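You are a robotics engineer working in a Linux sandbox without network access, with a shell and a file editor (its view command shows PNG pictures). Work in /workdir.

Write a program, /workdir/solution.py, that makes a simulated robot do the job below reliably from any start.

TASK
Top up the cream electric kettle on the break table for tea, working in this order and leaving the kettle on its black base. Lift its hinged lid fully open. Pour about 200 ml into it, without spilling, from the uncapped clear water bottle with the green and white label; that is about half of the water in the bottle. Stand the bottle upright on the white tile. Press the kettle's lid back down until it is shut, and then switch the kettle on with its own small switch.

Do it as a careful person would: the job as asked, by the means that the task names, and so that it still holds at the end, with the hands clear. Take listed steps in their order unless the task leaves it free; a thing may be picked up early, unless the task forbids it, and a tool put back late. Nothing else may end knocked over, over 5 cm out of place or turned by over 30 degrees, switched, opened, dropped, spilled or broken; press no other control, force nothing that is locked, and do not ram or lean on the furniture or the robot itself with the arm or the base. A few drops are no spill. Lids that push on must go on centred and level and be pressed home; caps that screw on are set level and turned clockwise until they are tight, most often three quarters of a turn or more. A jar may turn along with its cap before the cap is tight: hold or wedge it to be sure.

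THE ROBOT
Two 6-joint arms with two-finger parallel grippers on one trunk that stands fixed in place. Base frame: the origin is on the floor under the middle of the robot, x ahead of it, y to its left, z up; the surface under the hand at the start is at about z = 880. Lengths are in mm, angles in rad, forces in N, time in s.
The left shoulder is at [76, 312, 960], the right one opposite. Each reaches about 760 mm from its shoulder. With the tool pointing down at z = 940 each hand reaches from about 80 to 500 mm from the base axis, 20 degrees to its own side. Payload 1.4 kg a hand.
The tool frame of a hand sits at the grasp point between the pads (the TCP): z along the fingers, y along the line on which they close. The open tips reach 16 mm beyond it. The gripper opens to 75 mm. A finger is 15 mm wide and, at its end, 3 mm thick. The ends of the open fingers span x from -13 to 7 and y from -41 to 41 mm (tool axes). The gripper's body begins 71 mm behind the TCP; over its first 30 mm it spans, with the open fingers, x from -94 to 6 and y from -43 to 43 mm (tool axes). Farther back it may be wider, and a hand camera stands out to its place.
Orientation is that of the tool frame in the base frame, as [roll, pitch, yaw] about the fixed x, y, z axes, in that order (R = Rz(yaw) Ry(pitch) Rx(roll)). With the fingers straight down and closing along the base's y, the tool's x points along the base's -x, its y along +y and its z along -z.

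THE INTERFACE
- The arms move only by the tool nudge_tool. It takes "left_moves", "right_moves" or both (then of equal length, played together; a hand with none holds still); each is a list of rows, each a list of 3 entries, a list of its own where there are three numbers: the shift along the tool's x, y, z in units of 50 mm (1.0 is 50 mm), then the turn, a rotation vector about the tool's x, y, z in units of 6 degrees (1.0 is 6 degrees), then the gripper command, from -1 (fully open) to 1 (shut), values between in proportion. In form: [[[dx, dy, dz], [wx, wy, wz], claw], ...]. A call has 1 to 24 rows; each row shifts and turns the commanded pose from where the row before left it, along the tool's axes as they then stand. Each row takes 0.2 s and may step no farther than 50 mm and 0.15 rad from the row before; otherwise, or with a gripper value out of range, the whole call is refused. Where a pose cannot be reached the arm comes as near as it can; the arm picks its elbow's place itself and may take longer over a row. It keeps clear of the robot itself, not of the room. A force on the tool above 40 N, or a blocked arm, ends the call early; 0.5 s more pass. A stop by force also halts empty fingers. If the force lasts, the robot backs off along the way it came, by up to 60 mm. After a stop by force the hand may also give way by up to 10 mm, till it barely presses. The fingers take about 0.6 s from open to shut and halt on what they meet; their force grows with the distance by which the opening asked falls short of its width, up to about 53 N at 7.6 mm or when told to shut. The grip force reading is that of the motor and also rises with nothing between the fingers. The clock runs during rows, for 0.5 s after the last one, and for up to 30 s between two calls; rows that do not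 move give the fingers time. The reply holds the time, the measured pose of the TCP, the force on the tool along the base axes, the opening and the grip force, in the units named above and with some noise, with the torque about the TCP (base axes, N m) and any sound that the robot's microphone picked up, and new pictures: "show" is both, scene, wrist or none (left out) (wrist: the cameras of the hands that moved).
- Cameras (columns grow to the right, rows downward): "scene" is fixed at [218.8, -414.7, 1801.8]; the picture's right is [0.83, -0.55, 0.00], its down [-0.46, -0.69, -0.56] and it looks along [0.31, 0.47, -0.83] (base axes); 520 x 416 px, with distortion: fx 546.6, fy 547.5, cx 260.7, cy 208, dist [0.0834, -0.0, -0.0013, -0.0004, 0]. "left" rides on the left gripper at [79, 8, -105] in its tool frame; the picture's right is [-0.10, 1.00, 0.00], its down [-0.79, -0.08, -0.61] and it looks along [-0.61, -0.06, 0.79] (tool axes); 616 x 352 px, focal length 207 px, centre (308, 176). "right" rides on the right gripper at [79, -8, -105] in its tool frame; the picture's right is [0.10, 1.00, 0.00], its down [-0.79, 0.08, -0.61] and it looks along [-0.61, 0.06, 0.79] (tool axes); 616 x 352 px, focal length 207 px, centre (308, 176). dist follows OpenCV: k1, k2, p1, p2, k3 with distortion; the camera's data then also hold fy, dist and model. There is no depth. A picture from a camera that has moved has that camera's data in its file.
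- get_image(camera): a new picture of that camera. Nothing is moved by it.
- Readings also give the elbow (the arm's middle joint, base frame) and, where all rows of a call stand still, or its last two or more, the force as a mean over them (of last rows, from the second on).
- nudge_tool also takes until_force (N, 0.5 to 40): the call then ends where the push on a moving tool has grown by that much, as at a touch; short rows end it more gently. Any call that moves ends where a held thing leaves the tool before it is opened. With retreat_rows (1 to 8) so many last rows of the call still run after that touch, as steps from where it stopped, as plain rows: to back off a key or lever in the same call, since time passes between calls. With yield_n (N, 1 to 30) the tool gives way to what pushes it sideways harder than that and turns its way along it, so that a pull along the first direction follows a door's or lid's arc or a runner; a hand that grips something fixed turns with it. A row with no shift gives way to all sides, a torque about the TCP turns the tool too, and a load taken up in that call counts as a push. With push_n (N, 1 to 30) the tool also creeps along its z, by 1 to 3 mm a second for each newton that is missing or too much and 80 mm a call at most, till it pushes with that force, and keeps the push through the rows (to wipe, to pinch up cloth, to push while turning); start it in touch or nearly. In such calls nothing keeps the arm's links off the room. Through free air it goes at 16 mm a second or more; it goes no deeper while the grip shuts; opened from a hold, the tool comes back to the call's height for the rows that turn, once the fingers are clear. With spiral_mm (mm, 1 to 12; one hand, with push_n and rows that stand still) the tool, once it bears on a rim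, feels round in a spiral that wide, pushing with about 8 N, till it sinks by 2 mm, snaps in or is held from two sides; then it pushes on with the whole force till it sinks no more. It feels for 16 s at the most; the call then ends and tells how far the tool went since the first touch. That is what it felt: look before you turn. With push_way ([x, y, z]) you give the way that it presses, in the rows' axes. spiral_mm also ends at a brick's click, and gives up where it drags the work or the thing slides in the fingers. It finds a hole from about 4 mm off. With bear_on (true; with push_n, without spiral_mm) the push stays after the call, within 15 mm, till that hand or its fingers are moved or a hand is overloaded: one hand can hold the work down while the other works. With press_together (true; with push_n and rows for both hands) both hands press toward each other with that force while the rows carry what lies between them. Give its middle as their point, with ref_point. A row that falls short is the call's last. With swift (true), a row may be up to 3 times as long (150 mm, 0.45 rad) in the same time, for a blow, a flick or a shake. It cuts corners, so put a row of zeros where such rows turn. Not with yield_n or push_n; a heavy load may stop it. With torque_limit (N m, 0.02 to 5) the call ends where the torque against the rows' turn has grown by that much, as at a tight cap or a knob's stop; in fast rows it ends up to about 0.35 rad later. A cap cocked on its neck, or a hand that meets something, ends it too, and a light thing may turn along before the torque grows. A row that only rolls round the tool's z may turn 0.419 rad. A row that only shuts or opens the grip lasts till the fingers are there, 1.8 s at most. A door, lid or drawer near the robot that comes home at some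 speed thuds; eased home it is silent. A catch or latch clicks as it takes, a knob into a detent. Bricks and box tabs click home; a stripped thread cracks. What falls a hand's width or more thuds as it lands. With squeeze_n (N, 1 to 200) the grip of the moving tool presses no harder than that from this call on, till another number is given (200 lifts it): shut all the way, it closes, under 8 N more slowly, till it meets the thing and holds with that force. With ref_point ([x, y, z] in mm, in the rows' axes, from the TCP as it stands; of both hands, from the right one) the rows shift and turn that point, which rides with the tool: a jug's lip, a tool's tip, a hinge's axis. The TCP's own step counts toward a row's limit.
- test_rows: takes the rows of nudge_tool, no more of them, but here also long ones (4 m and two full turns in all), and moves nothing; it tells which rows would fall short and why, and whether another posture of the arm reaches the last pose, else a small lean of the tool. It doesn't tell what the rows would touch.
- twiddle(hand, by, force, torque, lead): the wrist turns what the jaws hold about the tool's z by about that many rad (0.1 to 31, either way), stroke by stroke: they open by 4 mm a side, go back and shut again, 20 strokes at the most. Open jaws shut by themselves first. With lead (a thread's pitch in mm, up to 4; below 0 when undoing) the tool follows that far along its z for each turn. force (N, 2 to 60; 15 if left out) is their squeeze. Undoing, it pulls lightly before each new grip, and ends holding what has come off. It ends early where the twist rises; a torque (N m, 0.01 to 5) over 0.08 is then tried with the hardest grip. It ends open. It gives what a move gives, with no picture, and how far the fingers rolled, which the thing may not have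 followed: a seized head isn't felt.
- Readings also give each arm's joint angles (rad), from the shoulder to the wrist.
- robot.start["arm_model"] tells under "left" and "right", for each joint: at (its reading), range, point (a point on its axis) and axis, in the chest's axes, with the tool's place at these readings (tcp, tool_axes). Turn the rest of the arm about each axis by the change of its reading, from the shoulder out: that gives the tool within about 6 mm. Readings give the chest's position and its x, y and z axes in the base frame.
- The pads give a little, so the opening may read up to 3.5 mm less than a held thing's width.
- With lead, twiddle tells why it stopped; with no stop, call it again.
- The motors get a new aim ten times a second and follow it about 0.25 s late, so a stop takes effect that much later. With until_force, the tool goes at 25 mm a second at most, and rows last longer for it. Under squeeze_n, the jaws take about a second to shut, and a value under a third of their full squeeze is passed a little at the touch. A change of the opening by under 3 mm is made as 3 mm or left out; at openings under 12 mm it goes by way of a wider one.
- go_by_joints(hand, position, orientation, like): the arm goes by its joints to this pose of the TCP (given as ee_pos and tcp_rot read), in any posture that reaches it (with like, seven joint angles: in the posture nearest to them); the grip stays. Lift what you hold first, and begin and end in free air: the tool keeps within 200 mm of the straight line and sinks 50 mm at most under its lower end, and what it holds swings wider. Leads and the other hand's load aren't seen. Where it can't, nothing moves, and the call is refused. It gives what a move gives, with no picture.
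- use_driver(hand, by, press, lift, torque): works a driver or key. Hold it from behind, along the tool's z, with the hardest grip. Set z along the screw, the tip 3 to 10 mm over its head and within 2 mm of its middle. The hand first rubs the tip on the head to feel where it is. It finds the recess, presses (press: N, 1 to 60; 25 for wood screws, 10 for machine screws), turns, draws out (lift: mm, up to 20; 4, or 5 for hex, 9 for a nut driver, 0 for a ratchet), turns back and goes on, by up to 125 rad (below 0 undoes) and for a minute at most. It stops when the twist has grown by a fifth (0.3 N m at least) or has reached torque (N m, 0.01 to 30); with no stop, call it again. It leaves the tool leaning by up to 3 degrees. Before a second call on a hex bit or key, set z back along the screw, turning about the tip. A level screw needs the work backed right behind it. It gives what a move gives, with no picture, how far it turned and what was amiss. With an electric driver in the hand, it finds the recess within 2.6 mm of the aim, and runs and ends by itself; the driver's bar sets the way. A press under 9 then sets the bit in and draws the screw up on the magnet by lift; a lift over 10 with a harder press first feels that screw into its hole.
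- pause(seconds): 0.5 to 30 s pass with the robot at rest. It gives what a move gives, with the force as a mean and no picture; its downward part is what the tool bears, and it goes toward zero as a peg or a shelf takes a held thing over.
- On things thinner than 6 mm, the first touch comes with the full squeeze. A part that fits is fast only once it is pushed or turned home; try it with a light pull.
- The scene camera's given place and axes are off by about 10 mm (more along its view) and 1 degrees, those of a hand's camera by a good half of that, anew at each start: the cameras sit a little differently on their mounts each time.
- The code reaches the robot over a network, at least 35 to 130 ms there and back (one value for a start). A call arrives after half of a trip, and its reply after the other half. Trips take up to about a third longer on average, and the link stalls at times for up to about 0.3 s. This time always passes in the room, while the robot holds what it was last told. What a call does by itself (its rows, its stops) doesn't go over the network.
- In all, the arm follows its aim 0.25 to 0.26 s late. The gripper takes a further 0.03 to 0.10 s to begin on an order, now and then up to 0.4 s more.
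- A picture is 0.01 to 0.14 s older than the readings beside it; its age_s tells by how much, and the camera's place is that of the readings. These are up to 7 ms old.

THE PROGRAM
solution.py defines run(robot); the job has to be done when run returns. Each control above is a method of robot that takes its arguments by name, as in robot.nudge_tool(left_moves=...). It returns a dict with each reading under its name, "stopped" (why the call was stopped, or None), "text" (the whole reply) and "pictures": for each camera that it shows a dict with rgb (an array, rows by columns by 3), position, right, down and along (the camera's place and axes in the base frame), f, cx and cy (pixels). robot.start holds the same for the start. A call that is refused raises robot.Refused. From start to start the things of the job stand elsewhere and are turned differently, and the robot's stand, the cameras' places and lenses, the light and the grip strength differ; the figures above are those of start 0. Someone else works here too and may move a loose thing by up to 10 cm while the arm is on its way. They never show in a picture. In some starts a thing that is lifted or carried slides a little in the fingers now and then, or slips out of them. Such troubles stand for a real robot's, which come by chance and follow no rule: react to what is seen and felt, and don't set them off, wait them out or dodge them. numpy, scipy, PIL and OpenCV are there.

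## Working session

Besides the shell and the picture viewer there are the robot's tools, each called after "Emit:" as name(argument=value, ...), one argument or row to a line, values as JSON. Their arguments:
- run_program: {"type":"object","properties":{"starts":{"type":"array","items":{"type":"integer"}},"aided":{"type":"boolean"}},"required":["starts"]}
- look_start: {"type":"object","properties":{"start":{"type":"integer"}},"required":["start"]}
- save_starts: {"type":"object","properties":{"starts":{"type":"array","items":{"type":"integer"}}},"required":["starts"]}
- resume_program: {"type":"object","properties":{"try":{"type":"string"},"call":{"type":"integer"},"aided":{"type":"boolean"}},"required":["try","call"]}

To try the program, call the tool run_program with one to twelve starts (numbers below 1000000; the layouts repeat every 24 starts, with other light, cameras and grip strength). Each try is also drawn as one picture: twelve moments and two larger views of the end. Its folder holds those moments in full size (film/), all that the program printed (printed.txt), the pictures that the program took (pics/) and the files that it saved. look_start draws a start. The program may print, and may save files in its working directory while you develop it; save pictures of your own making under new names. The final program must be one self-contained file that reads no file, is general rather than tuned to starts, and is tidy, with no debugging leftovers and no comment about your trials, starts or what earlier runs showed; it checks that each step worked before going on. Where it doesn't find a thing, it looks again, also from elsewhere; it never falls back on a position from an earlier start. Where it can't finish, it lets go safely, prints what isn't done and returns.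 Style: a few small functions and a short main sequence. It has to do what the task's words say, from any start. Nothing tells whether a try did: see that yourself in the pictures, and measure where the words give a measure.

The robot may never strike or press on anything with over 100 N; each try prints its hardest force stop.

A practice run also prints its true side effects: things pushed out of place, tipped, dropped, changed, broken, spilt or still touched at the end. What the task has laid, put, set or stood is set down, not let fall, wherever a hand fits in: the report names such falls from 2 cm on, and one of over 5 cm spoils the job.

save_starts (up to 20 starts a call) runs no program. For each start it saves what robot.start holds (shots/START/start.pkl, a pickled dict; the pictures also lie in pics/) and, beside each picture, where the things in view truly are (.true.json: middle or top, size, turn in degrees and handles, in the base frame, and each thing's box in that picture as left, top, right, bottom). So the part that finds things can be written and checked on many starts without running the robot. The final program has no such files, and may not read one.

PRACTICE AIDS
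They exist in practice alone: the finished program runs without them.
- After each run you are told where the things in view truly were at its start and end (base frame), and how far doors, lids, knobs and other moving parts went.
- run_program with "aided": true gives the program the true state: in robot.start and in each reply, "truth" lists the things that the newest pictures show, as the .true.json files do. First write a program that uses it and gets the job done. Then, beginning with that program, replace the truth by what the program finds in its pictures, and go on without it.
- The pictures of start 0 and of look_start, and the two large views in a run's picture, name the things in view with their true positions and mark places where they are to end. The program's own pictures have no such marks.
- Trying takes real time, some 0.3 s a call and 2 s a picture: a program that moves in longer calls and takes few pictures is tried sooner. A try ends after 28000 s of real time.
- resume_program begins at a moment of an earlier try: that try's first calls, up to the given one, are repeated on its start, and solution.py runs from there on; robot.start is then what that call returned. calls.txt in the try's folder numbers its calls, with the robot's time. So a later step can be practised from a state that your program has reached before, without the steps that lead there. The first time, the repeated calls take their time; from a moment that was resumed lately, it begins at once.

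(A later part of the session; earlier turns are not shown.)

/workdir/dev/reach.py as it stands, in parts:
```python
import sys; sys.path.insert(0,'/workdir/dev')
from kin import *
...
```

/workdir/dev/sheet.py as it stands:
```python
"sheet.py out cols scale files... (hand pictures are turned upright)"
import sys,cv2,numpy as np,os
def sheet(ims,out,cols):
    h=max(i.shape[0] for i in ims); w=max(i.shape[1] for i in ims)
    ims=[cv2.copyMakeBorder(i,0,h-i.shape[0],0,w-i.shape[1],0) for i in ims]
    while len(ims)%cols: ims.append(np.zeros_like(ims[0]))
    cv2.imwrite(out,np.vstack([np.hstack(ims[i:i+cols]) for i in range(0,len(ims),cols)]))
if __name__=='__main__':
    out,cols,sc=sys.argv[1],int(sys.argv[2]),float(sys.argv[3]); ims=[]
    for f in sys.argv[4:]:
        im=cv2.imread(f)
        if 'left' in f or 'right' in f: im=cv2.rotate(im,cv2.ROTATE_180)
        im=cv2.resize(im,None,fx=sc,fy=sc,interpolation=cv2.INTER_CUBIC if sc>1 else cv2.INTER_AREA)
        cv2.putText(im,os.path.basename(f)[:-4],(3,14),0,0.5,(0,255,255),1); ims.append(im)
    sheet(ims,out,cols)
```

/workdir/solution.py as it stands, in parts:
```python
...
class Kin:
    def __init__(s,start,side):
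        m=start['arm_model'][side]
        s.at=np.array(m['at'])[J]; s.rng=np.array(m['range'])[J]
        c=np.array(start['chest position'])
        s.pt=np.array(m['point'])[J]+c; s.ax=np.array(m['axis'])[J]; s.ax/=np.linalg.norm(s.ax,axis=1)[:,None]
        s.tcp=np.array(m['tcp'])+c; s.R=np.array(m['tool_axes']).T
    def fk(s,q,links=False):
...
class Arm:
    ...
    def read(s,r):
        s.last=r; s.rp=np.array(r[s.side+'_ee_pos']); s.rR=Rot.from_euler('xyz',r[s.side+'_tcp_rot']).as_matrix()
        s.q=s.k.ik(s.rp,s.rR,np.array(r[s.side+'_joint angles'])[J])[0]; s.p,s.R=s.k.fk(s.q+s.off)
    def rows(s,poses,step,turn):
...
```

View /workdir/v/a.png

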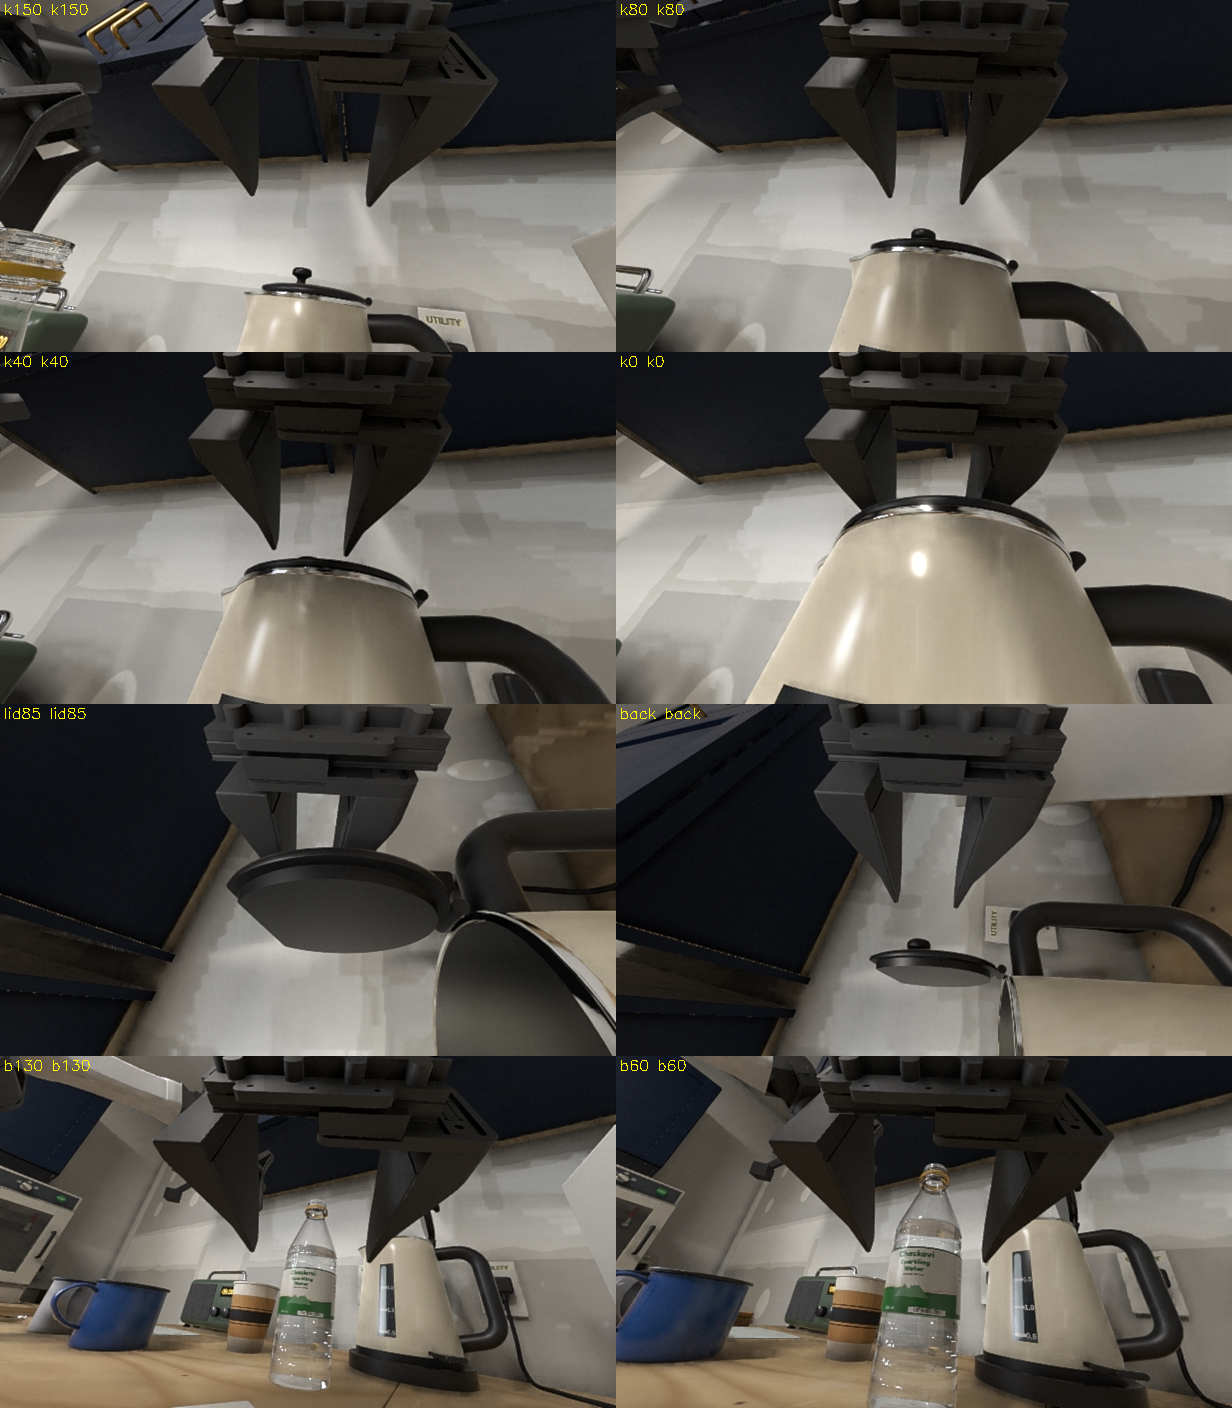

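```bash
mkdir -p /workdir/src; cd /workdir; cat > src/a_geom.py <<'EOF'
"""Top up the kettle: open its lid, pour 200 ml from the bottle, stand the bottle
on the tile, shut the lid and switch the kettle on.

Lengths are in mm, angles in rad, forces in N; poses are 4 x 4 matrices. Outlines of
the things are fitted to the hand cameras' pictures, which also calibrates the arms.
"""
from itertools import product

import cv2
import numpy as np
from scipy.spatial.transform import Rotation

DEG = np.pi / 180
X, Y, Z = np.eye(3)
inv, norm = np.linalg.inv, np.linalg.norm

TABLE = 880.0


class Trouble(Exception):
    """A step did not work."""


# ---------------------------------------------------------------- geometry

def pose(position=(0, 0, 0), turn=(0, 0, 0)):
    """The pose, or stack of poses, with this position and rotation vector."""
    position, turn = np.broadcast_arrays(position, turn)
    out = np.tile(np.eye(4), position.shape[:-1] + (1, 1))
    matrices = Rotation.from_rotvec(np.array(turn, float).reshape(-1, 3)).as_matrix()
    out[..., :3, :3], out[..., :3, 3] = matrices.reshape(position.shape + (3,)), position
    return out


def place(frame, points):
    return np.asarray(points) @ frame[..., :3, :3].swapaxes(-1, -2) + frame[..., None, :3, 3]


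def turn_of(matrices):
    rotation = matrices[..., :3, :3]
    return Rotation.from_matrix(rotation.reshape(-1, 3, 3)).as_rotvec().reshape(rotation.shape[:-1])


def swing(point, turn):
    """A rotation about an axis through the point."""
    return pose(point, turn) @ pose(-np.asarray(point))


def aim(position, yaw, pitch, roll=0):
    """A tool pose that heads to yaw and points down by pitch, in degrees."""
    return pose(position, yaw * DEG * Z) @ pose(turn=(90 + pitch) * DEG * Y) @ pose(turn=roll * DEG * Z)


class Chain:
    """The kinematics of one arm. Every method also takes stacks of postures or poses."""
    JOINTS = [0, 1, 3, 4, 5, 6]

    def __init__(self, model, chest):
        self.at, self.limits, points, axes = (np.array(model[key], float)[self.JOINTS]
                                              for key in ("at", "range", "point", "axis"))
        self.points, self.axes = points + chest, axes / norm(axes, axis=1, keepdims=True)
        self.twists = np.zeros((6, 4, 4))
        self.twists[:, :3, :3] = np.cross(np.eye(3), self.axes[:, None])
        self.twists[:, :3, 3] = np.cross(self.points, self.axes)
        self.home = pose(np.add(model["tcp"], chest),
                         Rotation.from_matrix(np.transpose(model["tool_axes"])).as_rotvec())

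    def forward(self, q):
        """The tool's pose, and a point on each joint's axis and its direction."""
        angle = (q - self.at)[..., None, None]
        links = np.eye(4) + np.sin(angle) * self.twists + (1 - np.cos(angle)) * (self.twists @ self.twists)
        for i in range(1, 6):
            links[..., i, :, :] = links[..., i - 1, :, :] @ links[..., i, :, :]
        points = place(links, self.points[:, None])[..., 0, :]
        axes = (links[..., :3, :3] @ self.axes[..., None])[..., 0]
        return links[..., 5, :, :] @ self.home, points, axes

    def tool(self, q):
        return self.forward(q)[0]

    def solve(self, goal, seed=(0, 0.5, 1.3, 0, 1.57, 0)):
        """The posture for a tool pose, and by how many mm it misses."""
        q = np.broadcast_to(seed, goal.shape[:-2] + (6,))
        for _ in range(60):
            tool, points, axes = self.forward(q)
            error = np.concatenate([(goal - tool)[..., :3, 3], 200 * turn_of(goal @ inv(tool))], -1)
            if abs(error).max() < 0.01:
                break
            slope = np.concatenate([np.cross(axes, tool[..., None, :3, 3] - points), 200 * axes], -1)
            step = np.linalg.solve(slope @ slope.swapaxes(-1, -2) + 25 * np.eye(6), slope @ error[..., None])[..., 0]
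            q = np.clip(q + step / np.maximum(1, abs(step).max(-1, keepdims=True) / 0.3), *self.limits.T)
        return q, norm(error, axis=-1)
EOF
cat > dev/hook.py <<'EOF'


# ======== development hooks
import pickle, time
np.set_printoptions(precision=1, suppress=True, linewidth=200)
LOG = []
def dbg(*a):
    print(*a, file=open('dbg.txt', 'a'))
class Spy:
    def __init__(s, robot):
        s.r = robot; s.start = robot.start; s.Refused = robot.Refused; s.tag = ''; LOG.append(dict(robot.start, tag='start'))
    def __getattr__(s, name):
        def call(**kw):
            r = getattr(s.r, name)(**kw); LOG.append(dict(r, tag=s.tag, call=name, kw=kw))
            if r.get('stopped'): dbg('STOPPED', r['stopped'])
            for l in r['text'].split('\n'):
                if 'heard' in l or 'short' in l: dbg('   >>', l[:200])
            return r
        return call
EOF
cat > dev/survey.py <<'EOF'

def run(robot):
    robot=Spy(robot); S=robot.start; ch={s:Chain(S['arm_model'][s],np.array(S['chest position'])) for s in ('left','right')}
    cur={s:pose(S[s+'_ee_pos'],Rotation.from_euler('xyz',S[s+'_tcp_rot']).as_rotvec()) for s in ch}
    def go(goals,show='wrist',grip=-1):
        n=max(int(max(norm((goals[s]-cur[s])[:3,3])/35,norm(turn_of(inv(cur[s])@goals[s]))/0.12))+1 for s in goals); kw={}
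        for s,g in goals.items():
            w=turn_of(inv(cur[s])@g)/n; d=(g-cur[s])[:3,3]/n; rows=[]; R=cur[s]
            for i in range(n): rows.append([(R[:3,:3].T@d/50).tolist(),(w/DEG/6).tolist(),grip]); R=R@pose(turn=w)
            kw[s+'_moves']=rows+[[[0,0,0],[0,0,0],grip]]*2; cur[s]=g
            e=ch[s].solve(g)[1]
            if e>1: dbg('unreach',s,g[:3,3],e)
        return robot.nudge_tool(show=show,**kw)
    G={}
    for s in ch:
        b=ch[s].points[0]; d=ch[s].points[3]-b; h=np.arctan2(d[1],d[0]); G[s]=aim([b[0]+240*np.cos(h),b[1]+240*np.sin(h),1200],h/DEG,50)
    go(G,'none'); robot.tag='v'
    for l,r,g in [(((280,170,1190),-30,40,0),((280,-170,1190),15,40,0),-1),(((300,150,1190),-35,60,0),((300,-150,1190),15,62,0),-1),
                (((400,170,1190),-45,35,25),((400,-250,1200),15,35,-25),-0.2),(((330,130,1200),-20,45,-35),((330,-180,1200),0,45,35),0.4)]:
        go({'left':aim(*l),'right':aim(*r)},grip=g)
    pickle.dump(LOG,open('log.pkl','wb'))
EOF
cat src/a_geom.py dev/hook.py dev/survey.py > solution.py
python - <<'EOF'
import pickle,sys
exec(open('/workdir/src/a_geom.py').read())
d=pickle.load(open('/workdir/shots/0/start.pkl','rb'))
for s,P in [('left',[((280,170,1190),-30,40,0),((300,150,1190),-35,60,0),((400,170,1190),-45,35,25),((330,130,1200),-20,45,-35),((300,300,1200),0,50)]),('right',[((280,-170,1190),15,40,0),((300,-150,1190),15,62,0),((400,-250,1200),15,35,-25),((330,-180,1200),0,45,35)])]:
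    c=Chain(d['arm_model'][s],np.array(d['chest position'])); print(c.tool(np.array(d[s+'_joint angles'])[c.JOINTS])[:3,3])
    q,e=c.solve(np.array([aim(*p) for p in P])); print(q.round(2),e.round(2)); print(c.forward(q)[1][0].round())
EOF
```

```text
[ 237.39597393  463.25747566 1034.92602939]
[[ 0.54 -0.4   1.44  1.22  1.58  0.01]
 [ 0.55  0.1   0.78  1.54  1.54 -0.05]
 [ 0.25 -0.12  1.33  1.04  1.14 -0.76]
 [ 0.54 -0.12  1.17  1.31  1.7   0.75]
 [-0.   -0.23  1.16  1.52  1.57 -0.  ]] [ 0.   62.64  0.    0.    0.  ]
[[  60.  300.  919.]
 [  77.  290.  960.]
 [ -10.  342. 1203.]
 [ 146.  249. 1378.]
 [ 216.  206. 1361.]
 [ 218.  206. 1308.]]
[ 387.20394763 -219.83215988 1035.87788202]
[[ 0.7  -0.37  1.41  1.27  1.9   0.29]
 [ 0.61  0.25  0.4   1.54  1.73  0.31]
 [ 0.17 -0.2   1.37  1.02  1.5  -0.49]
 [ 0.49 -0.17  1.2   1.39  1.91  0.97]] [  0.   176.62   0.     0.  ]
[[  60. -300.  919.]
 [  75. -287.  960.]
 [   3. -348. 1207.]
 [ 143. -231. 1381.]
 [ 205. -178. 1360.]
 [ 210. -189. 1308.]]
```

```bash
cd /workdir; sed -i 's/(((300,150,1190),-35,60,0),((300,-150,1190),15,62,0),-1)/(((270,170,1180),-32,52,0),((270,-170,1180),25,52,0),-1)/' dev/survey.py; cat src/a_geom.py dev/hook.py dev/survey.py > solution.py; python - <<'EOF'
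import pickle,sys
exec(open('/workdir/src/a_geom.py').read())
d=pickle.load(open('/workdir/shots/0/start.pkl','rb'))
for s,P in [('left',[((270,170,1180),-32,52,0)]),('right',[((270,-170,1180),25,52,0)])]:
    c=Chain(d['arm_model'][s],np.array(d['chest position']))
    q,e=c.solve(np.array([aim(*p) for p in P])); print(q.round(2),e.round(2))
EOF
```

```text
[[ 0.55 -0.24  1.26  1.46  1.57 -0.  ]] [0.01]
[[ 0.6  -0.24  1.25  1.47  1.67  0.13]] [0.01]
```

Emit:
run_program(
  starts=[0,1,7,9],
)

```text
start 0: the program ran to its end; ended at 8 s after 5 calls; force stops 0; side effects: none; picture: runs/009_start0/film.png
truly, at the start (base frame, mm): kettle lid middle [721.0, -105.0, 1095.0], turned to -0.0 degrees (shut 0.0, open 82.0); water bottle middle [568.0, -82.0, 986.0], turned -78.0 degrees; kettle middle [720.0, -133.0, 994.0], turned -90.0 degrees; white wall tile middle [433.0, -68.0, 884.0], turned -130.0 degrees; kettle switch middle [623.0, -158.0, 918.0], turned to 0.0 degrees (shut 0.0, open 14.0); teaspoon middle [450.0, 520.0, 887.0], turned -170.0 degrees; enamel mug middle [440.0, 370.0, 920.0], turned -120.0 degrees; microwave door middle [328.0, -494.0, 1021.0], turned to 0.0 degrees (shut 0.0, open 100.0); enamel mug middle [440.0, 230.0, 920.0], turned -180.0 degrees; kettle base middle [720.0, -102.0, 891.0], turned -90.0 degrees; dish towel middle [613.0, 447.0, 881.0], its own corners [[543.0, 551.0, 881.0], [537.0, 354.0, 881.0], [675.0, 346.0, 881.0], [682.0, 543.0, 881.0]], 100% lying open; ham sandwich middle [600.0, 580.0, 898.0]; microwave cord middle [785.0, -330.0, 909.0]; paper cup middle [620.0, 150.0, 936.0], turned -180.0 degrees
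truly, at the end (base frame, mm): kettle lid middle [721.0, -105.0, 1095.0], turned to -0.0 degrees (shut 0.0, open 82.0); water bottle middle [568.0, -82.0, 986.0], turned -78.0 degrees; kettle middle [720.0, -133.0, 994.0], turned -90.0 degrees; white wall tile middle [433.0, -68.0, 884.0], turned -130.0 degrees; kettle switch middle [623.0, -158.0, 918.0], turned to 0.0 degrees (shut 0.0, open 14.0); enamel mug middle [440.0, 370.0, 920.0], turned -120.0 degrees; teaspoon middle [450.0, 520.0, 887.0], turned -170.0 degrees; microwave door middle [328.0, -494.0, 1021.0], turned to 0.0 degrees (shut 0.0, open 100.0); enamel mug middle [440.0, 230.0, 920.0], turned -180.0 degrees; dish towel middle [613.0, 447.0, 881.0], its own corners [[543.0, 551.0, 881.0], [537.0, 354.0, 881.0], [675.0, 346.0, 881.0], [682.0, 543.0, 881.0]], 100% lying open; ham sandwich middle [600.0, 580.0, 898.0]; kettle base middle [720.0, -102.0, 891.0], turned -90.0 degrees; microwave cord middle [785.0, -330.0, 909.0]; radio volume knob middle [741.0, 398.0, 936.0], turned to 0.0 degrees (shut 0.0, open 270.0); paper cup middle [620.0, 150.0, 936.0], turned -180.0 degrees
truly, parts that move: kettle lid turns from 0 (shut) to 82 (open) degrees: -0 at the start, -0 to -0 on the way, -0 at the end; kettle switch turns from 0 (shut) to 14 (open) degrees: 0 at the start, 0 to 0 on the way, 0 at the end; microwave door turns from 0 (shut) to 100 (open) degrees: 0 at the start, 0 to 0 on the way, 0 at the end; radio volume knob turns from 0 (shut) to 270 (open) degrees: 0 at the start, 0 to 0 on the way, 0 at the end

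start 1: the program ran to its end; ended at 13 s after 5 calls; force stops 0; side effects: none; picture: runs/009_start1/film.png
truly, at the start (base frame, mm): kettle lid middle [771.0, -205.0, 1095.0], turned to -0.0 degrees (shut 0.0, open 82.0); water bottle middle [456.0, -51.0, 986.0], turned -117.0 degrees; kettle middle [770.0, -233.0, 994.0], turned -90.0 degrees; white wall tile middle [461.0, -257.0, 884.0], turned -107.0 degrees; kettle switch middle [673.0, -258.0, 918.0], turned to 0.0 degrees (shut 0.0, open 14.0); enamel mug middle [490.0, 270.0, 920.0], turned -120.0 degrees; enamel mug middle [490.0, 130.0, 920.0], turned -180.0 degrees; microwave door middle [378.0, -594.0, 1021.0], turned to 0.0 degrees (shut 0.0, open 100.0); ham sandwich middle [650.0, 480.0, 898.0]; paper cup middle [670.0, 50.0, 936.0], turned -180.0 degrees
truly, at the end (base frame, mm): kettle lid middle [771.0, -205.0, 1095.0], turned to -0.0 degrees (shut 0.0, open 82.0); water bottle middle [456.0, -51.0, 986.0], turned -117.0 degrees; kettle middle [770.0, -233.0, 994.0], turned -90.0 degrees; white wall tile middle [461.0, -257.0, 884.0], turned -107.0 degrees; kettle switch middle [673.0, -258.0, 918.0], turned to 0.0 degrees (shut 0.0, open 14.0); enamel mug middle [490.0, 130.0, 920.0], turned -180.0 degrees; enamel mug middle [490.0, 270.0, 920.0], turned -120.0 degrees; paper cup middle [670.0, 50.0, 936.0], turned -180.0 degrees; teaspoon middle [500.0, 420.0, 887.0], turned -170.0 degrees
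truly, parts that move: kettle lid turns from 0 (shut) to 82 (open) degrees: -0 at the start, -0 to -0 on the way, -0 at the end; kettle switch turns from 0 (shut) to 14 (open) degrees: 0 at the start, 0 to 0 on the way, 0 at the end; microwave door turns from 0 (shut) to 100 (open) degrees: 0 at the start, 0 to 0 on the way, 0 at the end

start 7: the program ran to its end; ended at 8 s after 5 calls; force stops 0; side effects: none; picture: runs/009_start7/film.png
truly, at the start (base frame, mm): kettle lid middle [721.0, 45.0, 1095.0], turned to -0.0 degrees (shut 0.0, open 82.0); water bottle middle [554.0, 143.0, 986.0], turned 84.0 degrees; kettle middle [720.0, 17.0, 994.0], turned -90.0 degrees; white wall tile middle [412.0, 42.0, 884.0], turned 166.0 degrees; kettle switch middle [623.0, -8.0, 918.0], turned to 0.0 degrees (shut 0.0, open 14.0); microwave power dial middle [300.0, -574.0, 1074.0], turned to 180.0 degrees (shut 0.0, open 180.0); microwave door middle [328.0, -344.0, 1021.0], turned to 0.0 degrees (shut 0.0, open 100.0); microwave timer dial middle [300.0, -574.0, 977.0], turned to 0.0 degrees (shut 0.0, open 300.0); enamel mug middle [440.0, 520.0, 920.0], turned -120.0 degrees; enamel mug middle [440.0, 380.0, 920.0], turned -180.0 degrees; teaspoon middle [450.0, 670.0, 887.0], turned -170.0 degrees; microwave turntable middle [494.0, -353.0, 928.0], turned to 0.0 degrees (shut 0.0, open 90.0); dish towel middle [613.0, 597.0, 881.0], its own corners [[543.0, 701.0, 881.0], [537.0, 504.0, 881.0], [675.0, 496.0, 881.0], [682.0, 693.0, 881.0]], 100% lying open; paper cup middle [620.0, 300.0, 936.0], turned -180.0 degrees
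truly, at the end (base frame, mm): kettle lid middle [721.0, 45.0, 1095.0], turned to -0.0 degrees (shut 0.0, open 82.0); water bottle middle [554.0, 143.0, 986.0], turned 84.0 degrees; kettle middle [720.0, 17.0, 994.0], turned -90.0 degrees; white wall tile middle [412.0, 42.0, 884.0], turned 166.0 degrees; kettle switch middle [623.0, -8.0, 918.0], turned to 0.0 degrees (shut 0.0, open 14.0); microwave power dial middle [300.0, -574.0, 1074.0], turned to 180.0 degrees (shut 0.0, open 180.0); enamel mug middle [440.0, 520.0, 920.0], turned -120.0 degrees; microwave door middle [328.0, -344.0, 1021.0], turned to 0.0 degrees (shut 0.0, open 100.0); enamel mug middle [440.0, 380.0, 920.0], turned -180.0 degrees; microwave timer dial middle [300.0, -574.0, 977.0], turned to 0.0 degrees (shut 0.0, open 300.0); teaspoon middle [450.0, 670.0, 887.0], turned -170.0 degrees; dish towel middle [613.0, 597.0, 881.0], its own corners [[543.0, 701.0, 881.0], [537.0, 504.0, 881.0], [675.0, 496.0, 881.0], [682.0, 693.0, 881.0]], 100% lying open; paper cup middle [620.0, 300.0, 936.0], turned -180.0 degrees; water heater dial middle [60.0, -815.0, 1250.0], turned to 0.0 degrees (shut 0.0, open 180.0); ham sandwich middle [600.0, 730.0, 898.0]; radio tuning knob middle [741.0, 501.0, 936.0], turned to 0.0 degrees (shut 0.0, open 270.0)
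truly, parts that move: kettle lid turns from 0 (shut) to 82 (open) degrees: -0 at the start, -0 to -0 on the way, -0 at the end; kettle switch turns from 0 (shut) to 14 (open) degrees: 0 at the start, 0 to 0 on the way, 0 at the end; microwave power dial turns from 0 (shut) to 180 (open) degrees: 180 at the start, 180 to 180 on the way, 180 at the end; microwave door turns from 0 (shut) to 100 (open) degrees: 0 at the start, 0 to 0 on the way, 0 at the end; microwave timer dial turns from 0 (shut) to 300 (open) degrees: 0 at the start, 0 to 0 on the way, 0 at the end; microwave turntable turns from 0 (shut) to 90 (open) degrees: 0 at the start, 0 to 0 on the way, 0 at the end; radio volume knob turns from 0 (shut) to 270 (open) degrees: 0 at the start, 0 to 0 on the way, 0 at the end; water heater dial turns from 0 (shut) to 180 (open) degrees: 0 at the start, 0 to 0 on the way, 0 at the end

start 9: the program ran to its end; ended at 9 s after 5 calls; force stops 0; side effects: none; picture: runs/009_start9/film.png
truly, at the start (base frame, mm): kettle lid middle [721.0, -255.0, 1095.0], turned to -0.0 degrees (shut 0.0, open 82.0); water bottle middle [461.0, -18.0, 986.0], turned -83.0 degrees; kettle middle [720.0, -283.0, 994.0], turned -90.0 degrees; white wall tile middle [399.0, -158.0, 884.0], turned 39.0 degrees; kettle switch middle [623.0, -308.0, 918.0], turned to 0.0 degrees (shut 0.0, open 14.0); teaspoon middle [450.0, 370.0, 887.0], turned -170.0 degrees; kettle base middle [720.0, -252.0, 891.0], turned -90.0 degrees; enamel mug middle [440.0, 220.0, 920.0], turned -120.0 degrees; paper cup middle [620.0, 0.0, 936.0], turned -180.0 degrees; microwave cord middle [785.0, -480.0, 909.0]; microwave door middle [328.0, -644.0, 1021.0], turned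 to 0.0 degrees (shut 0.0, open 100.0); ham sandwich middle [600.0, 430.0, 898.0]; kettle cord middle [849.0, -194.0, 919.0]; microwave plug middle [878.0, -430.0, 1050.0], turned -90.0 degrees; kettle plug middle [878.0, -160.0, 1050.0], turned -90.0 degrees; enamel mug middle [440.0, 80.0, 920.0], turned -180.0 degrees
truly, at the end (base frame, mm): kettle lid middle [721.0, -255.0, 1095.0], turned to -0.0 degrees (shut 0.0, open 82.0); water bottle middle [461.0, -18.0, 986.0], turned -83.0 degrees; kettle middle [720.0, -283.0, 994.0], turned -90.0 degrees; white wall tile middle [399.0, -158.0, 884.0], turned 39.0 degrees; kettle switch middle [623.0, -308.0, 918.0], turned to 0.0 degrees (shut 0.0, open 14.0); teaspoon middle [450.0, 370.0, 887.0], turned -170.0 degrees; enamel mug middle [440.0, 220.0, 920.0], turned -120.0 degrees; kettle base middle [720.0, -252.0, 891.0], turned -90.0 degrees; ham sandwich middle [600.0, 430.0, 898.0]; microwave door middle [328.0, -644.0, 1021.0], turned to 0.0 degrees (shut 0.0, open 100.0); microwave cord middle [785.0, -480.0, 909.0]; paper cup middle [620.0, 0.0, 936.0], turned -180.0 degrees; dish towel middle [613.0, 297.0, 881.0], its own corners [[543.0, 401.0, 881.0], [537.0, 204.0, 881.0], [675.0, 196.0, 881.0], [682.0, 393.0, 881.0]], 100% lying open; microwave plug middle [878.0, -430.0, 1050.0], turned -90.0 degrees; kettle cord middle [849.0, -194.0, 919.0]; kettle plug middle [878.0, -160.0, 1050.0], turned -90.0 degrees
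truly, parts that move: kettle lid turns from 0 (shut) to 82 (open) degrees: -0 at the start, -0 to -0 on the way, -0 at the end; kettle switch turns from 0 (shut) to 14 (open) degrees: 0 at the start, 0 to 0 on the way, 0 at the end; microwave door turns from 0 (shut) to 100 (open) degrees: 0 at the start, 0 to 0 on the way, 0 at the end
```

```bash
cd /workdir; cat > dev/mont2.py <<'EOF'
"mont2.py out cols scale run:index:cam ..."
import sys,pickle,cv2,numpy as np
sys.path.insert(0,'/workdir/dev')
from sheet import sheet
ims=[]; sc=float(sys.argv[3])
for a in sys.argv[4:]:
    t=a.split(':'); e=pickle.load(open(f'/workdir/runs/{t[0]}/log.pkl','rb'))[int(t[1])]; cam={'l':'left','r':'right','s':'scene'}[t[2]]
    im=e['pictures'][cam]['rgb'][:,:,::-1]
    if cam!='scene': im=cv2.rotate(im,cv2.ROTATE_180)
    if len(t)>3: x0,y0,x1,y1=map(int,t[3].split(',')); im=im[y0:y1,x0:x1]
    im=cv2.resize(im,None,fx=sc,fy=sc,interpolation=cv2.INTER_CUBIC if sc>1 else cv2.INTER_AREA); cv2.putText(im,':'.join(t[:3]),(3,14),0,0.5,(0,255,255),1); ims.append(im)
sheet(ims,sys.argv[1],int(sys.argv[2]))
EOF
python dev/mont2.py v/a.png 2 1.0 009_start0:2:l 009_start0:2:r 009_start1:3:l 009_start1:3:r 009_start7:3:l 009_start7:3:r 009_start9:4:l 009_start9:4:r
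```

```text
(no output)
```

View /workdir/v/a.png

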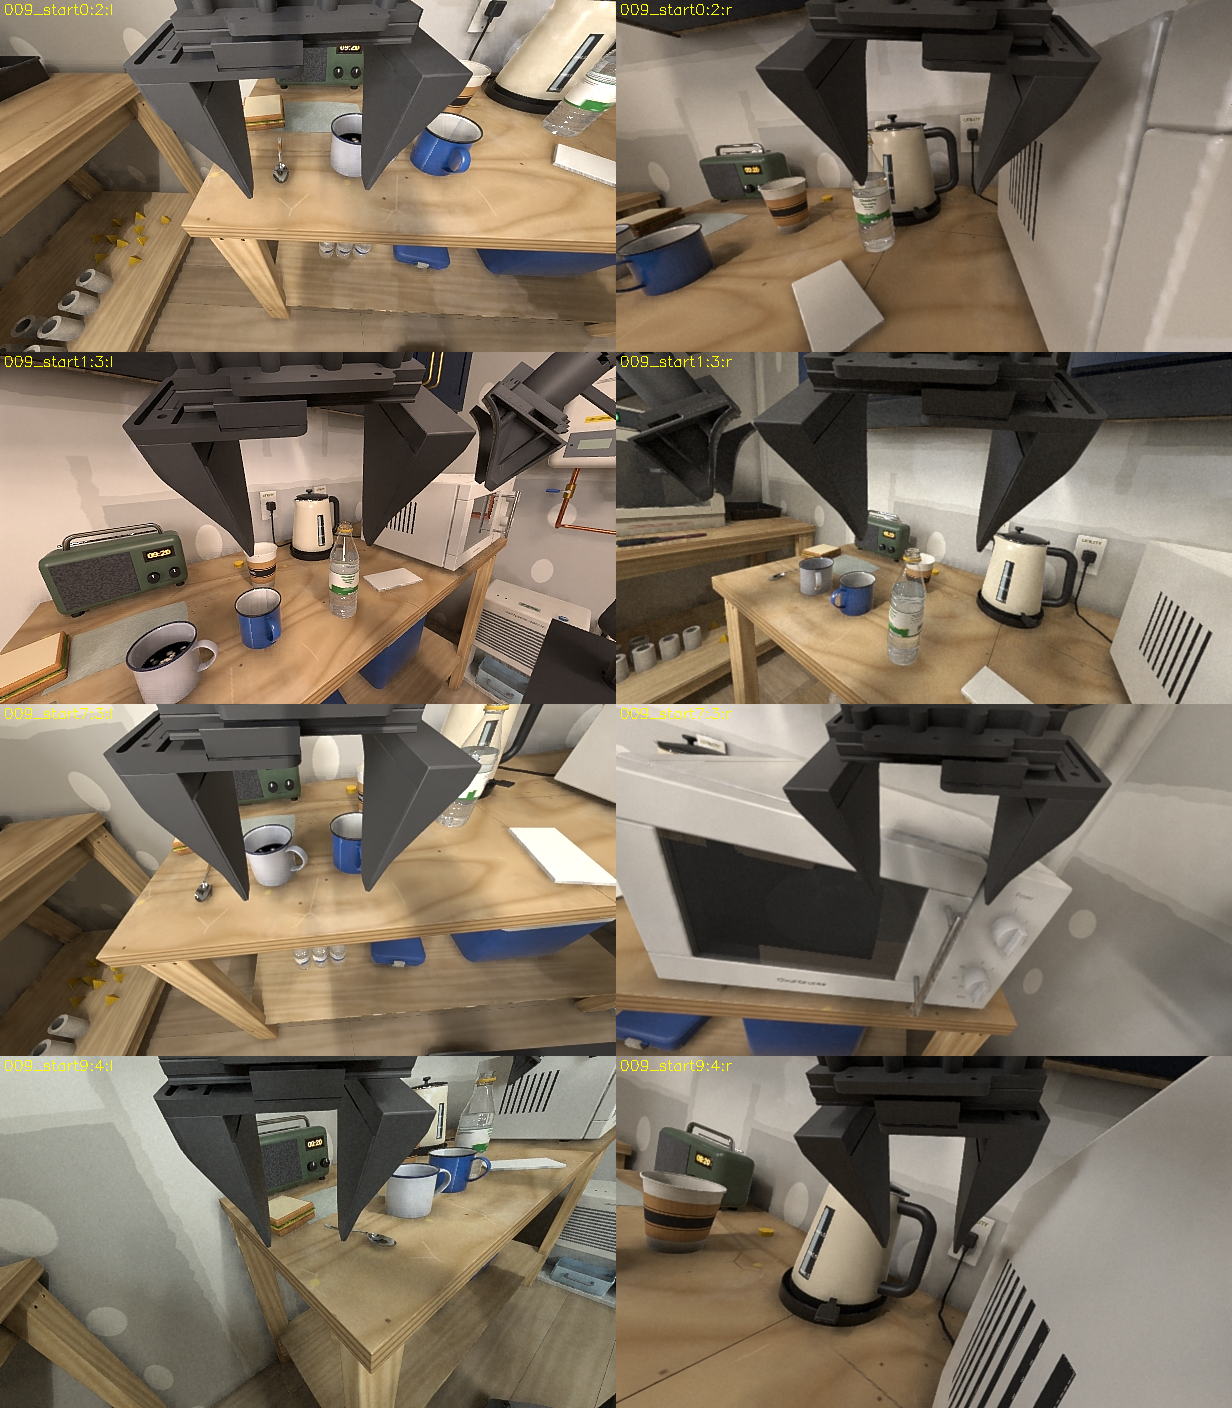

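```bash
cd /workdir; cat runs/009_start0/dbg.txt; python - <<'EOF'
import pickle,numpy as np
for s in (0,7,9):
  L=pickle.load(open(f'/workdir/runs/009_start{s}/log.pkl','rb'))
  for e in L[:4]: print(s,e['t'],e['left_ee_pos'],e['right_ee_pos'],e['stopped'] if 'stopped' in e else '', len(e['kw']['left_moves']) if 'kw' in e else '')
L=pickle.load(open(f'/workdir/runs/009_start0/log.pkl','rb')); print(L[1]['text']); print(np.round(L[1]['kw']['left_moves'][0][:2],2))
EOF
```

```text
   >> left hand out of reach, approached as far as the arm can: row 2 (row 2: joint 4 at its end (1 is at the shoulder); short by 13.0 mm and 0.052 rad)
   >> left hand out of reach, approached as far as the arm can: row 1 (row 1: joint 4 at its end (1 is at the shoulder); short by 25.0 mm and 0.105 rad)
   >> left hand out of reach, approached as far as the arm can: row 1 (row 1: joint 4 at its end (1 is at the shoulder); short by 4.0 mm and 0.07 rad)
0 0.0 [237.1, 463.1, 1034.7] [387.4, -219.6, 1035.8] None 
0 1.0 [241.4, 460.4, 1061.1] [365.1, -227.4, 1073.6] None 10
0 1.8 [240.5, 459.0, 1063.3] [363.5, -220.1, 1075.6] None 12
0 2.6 [239.6, 458.1, 1062.1] [358.2, -217.6, 1073.3] None 5
7 0.0 [235.9, 463.0, 1034.3] [239.5, -461.7, 1149.3] None 
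7 1.0 [240.1, 459.3, 1059.4] [245.6, -453.5, 1160.7] None 10
7 1.8 [239.7, 457.6, 1062.0] [241.5, -439.4, 1158.2] None 12
7 2.6 [239.0, 456.2, 1060.9] [241.5, -438.0, 1156.3] None 5
9 0.0 [237.0, 462.9, 1034.5] [495.9, -303.1, 1034.4] None 
9 1.0 [240.9, 458.9, 1060.0] [448.9, -303.0, 1074.9] None 10
9 1.9 [240.9, 457.5, 1061.7] [445.5, -292.0, 1072.9] None 12
9 2.9 [239.7, 456.9, 1061.6] [440.4, -287.8, 1073.3] None 5
t: 1.0
left_ee_pos: [241.4, 460.4, 1061.1]
left_tcp_rot: [3.1, 0.124, -3.035]
left_ft_force: [2.3, 0.1, 0.3]
left_moment: [0.02, 0.1, -0.02]
left_opening: 74.9
left_gripper_force: 0.0
left_joint angles: [-0.649, -0.04, 0.0, 1.525, 1.531, 1.543, -0.539]
left_elbow: [67.0, 305.9, 1224.1]
left hand out of reach, approached as far as the arm can: row 2 (row 2: joint 4 at its end (1 is at the shoulder); short by 13.0 mm and 0.052 rad)
right_ee_pos: [365.1, -227.4, 1073.6]
right_tcp_rot: [3.026, 0.536, -3.124]
right_ft_force: [-0.6, 0.0, -3.0]
right_moment: [0.05, -0.12, -0.02]
right_opening: 74.9
right_gripper_force: 0.0
right_joint angles: [0.201, -0.127, 0.0, 1.618, 1.105, 1.552, 0.157]
right_elbow: [47.0, -303.0, 1222.0]
left joints allow a turn about the tool's z of: [1.571, -2.793]
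right joints allow a turn about the tool's z of: [1.92, -2.269]
chest position: [0.1, -0.1, 960.0]
chest axes: [[1.0, 0.0, 0.0], [0.0, 1.0, 0.0], [0.0, 0.0, 1.0]]
[[-0.04 -0.05 -0.41]
 [-0.25 -0.8  -0.72]]
```

```bash
cd /workdir; cat > dev/survey.py <<'EOF'

def run(robot):
    robot=Spy(robot); S=robot.start; ch={s:Chain(S['arm_model'][s],np.array(S['chest position'])) for s in ('left','right')}
    cur={s:pose(S[s+'_ee_pos'],Rotation.from_euler('xyz',S[s+'_tcp_rot']).as_rotvec()) for s in ch}
    Q={s:ch[s].solve(cur[s],np.array(S[s+'_joint angles'])[Chain.JOINTS])[0] for s in ch}
    def go(goals,show='wrist',grip=-1):
        G={s:ch[s].solve(goals[s])[0] for s in ch}; n=int(max(abs(G[s]-Q[s]).sum() for s in ch)/0.13)+2; kw={}; n=min(n,22)
        for s in ch:
            rows=[]
            for T in ch[s].tool(np.linspace(Q[s],G[s],n+1)[1:]):
                D=inv(cur[s])@T; rows.append([(D[:3,3]/50).tolist(),(turn_of(D)/DEG/6).tolist(),grip]); cur[s]=T
            kw[s+'_moves']=rows+[[[0,0,0],[0,0,0],grip]]*2; Q[s]=G[s]
        return robot.nudge_tool(show=show,**kw)
    G={}
    for s in ch:
        b=ch[s].points[0]; d=ch[s].points[3]-b; h=np.arctan2(d[1],d[0]); G[s]=aim([b[0]+240*np.cos(h),b[1]+240*np.sin(h),1195],h/DEG,48)
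    go(G,'none'); robot.tag='v'
    for l,r,g in [(((280,170,1190),-30,38,0),((280,-170,1190),15,38,0),-1),(((270,170,1180),-32,52,0),((270,-170,1180),25,52,0),-1),
                (((400,170,1190),-45,35,25),((400,-250,1200),15,35,-25),-0.2),(((330,130,1200),-20,45,-35),((330,-180,1200),0,45,35),0.4)]:
        go({'left':aim(*l),'right':aim(*r)},grip=g)
    pickle.dump(LOG,open('log.pkl','wb'))
EOF
cat src/a_geom.py dev/hook.py dev/survey.py > solution.py
cat > /tmp/fake.py <<'EOF'
import pickle,os
os.chdir('/tmp')
exec(open('/workdir/solution.py').read())
class R:
    Refused=Exception
    def nudge_tool(s,show,**k):
        print([ (len(v),round(max(norm(r[0]) for r in v)*50),round(max(norm(r[1]) for r in v)*6*DEG,3)) for v in k.values()],end=' '); return dict(text='')
for n in (0,1,7,9,12):
    r=R(); r.start=pickle.load(open(f'/workdir/shots/{n}/start.pkl','rb')); run(r); print()
EOF
python /tmp/fake.py
```

```text
[(14, 15, np.float64(0.08)), (14, 16, np.float64(0.026))] [(18, 19, np.float64(0.073)), (18, 6, np.float64(0.014))] [(12, 1, np.float64(0.025)), (12, 1, np.float64(0.031))] [(20, 8, np.float64(0.042)), (20, 9, np.float64(0.03))] [(24, 5, np.float64(0.065)), (24, 6, np.float64(0.06))] 
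[(17, 22, np.float64(0.048)), (17, 22, np.float64(0.049))] [(18, 8, np.float64(0.034)), (18, 9, np.float64(0.022))] [(12, 1, np.float64(0.025)), (12, 1, np.float64(0.031))] [(20, 8, np.float64(0.042)), (20, 9, np.float64(0.03))] [(24, 5, np.float64(0.065)), (24, 6, np.float64(0.06))] 
[(14, 15, np.float64(0.081)), (14, 6, np.float64(0.056))] [(22, 15, np.float64(0.058)), (22, 14, np.float64(0.043))] [(12, 1, np.float64(0.025)), (12, 1, np.float64(0.031))] [(20, 8, np.float64(0.042)), (20, 9, np.float64(0.03))] [(24, 5, np.float64(0.065)), (24, 6, np.float64(0.06))] 
[(14, 15, np.float64(0.08)), (14, 22, np.float64(0.02))] [(18, 19, np.float64(0.073)), (18, 9, np.float64(0.022))] [(12, 1, np.float64(0.025)), (12, 1, np.float64(0.031))] [(20, 8, np.float64(0.042)), (20, 9, np.float64(0.03))] [(24, 5, np.float64(0.065)), (24, 6, np.float64(0.06))] 
[(12, 22, np.float64(0.073)), (12, 27, np.float64(0.023))] [(18, 8, np.float64(0.034)), (18, 9, np.float64(0.021))] [(12, 1, np.float64(0.025)), (12, 1, np.float64(0.031))] [(20, 8, np.float64(0.042)), (20, 9, np.float64(0.03))] [(24, 5, np.float64(0.065)), (24, 6, np.float64(0.06))] 
```

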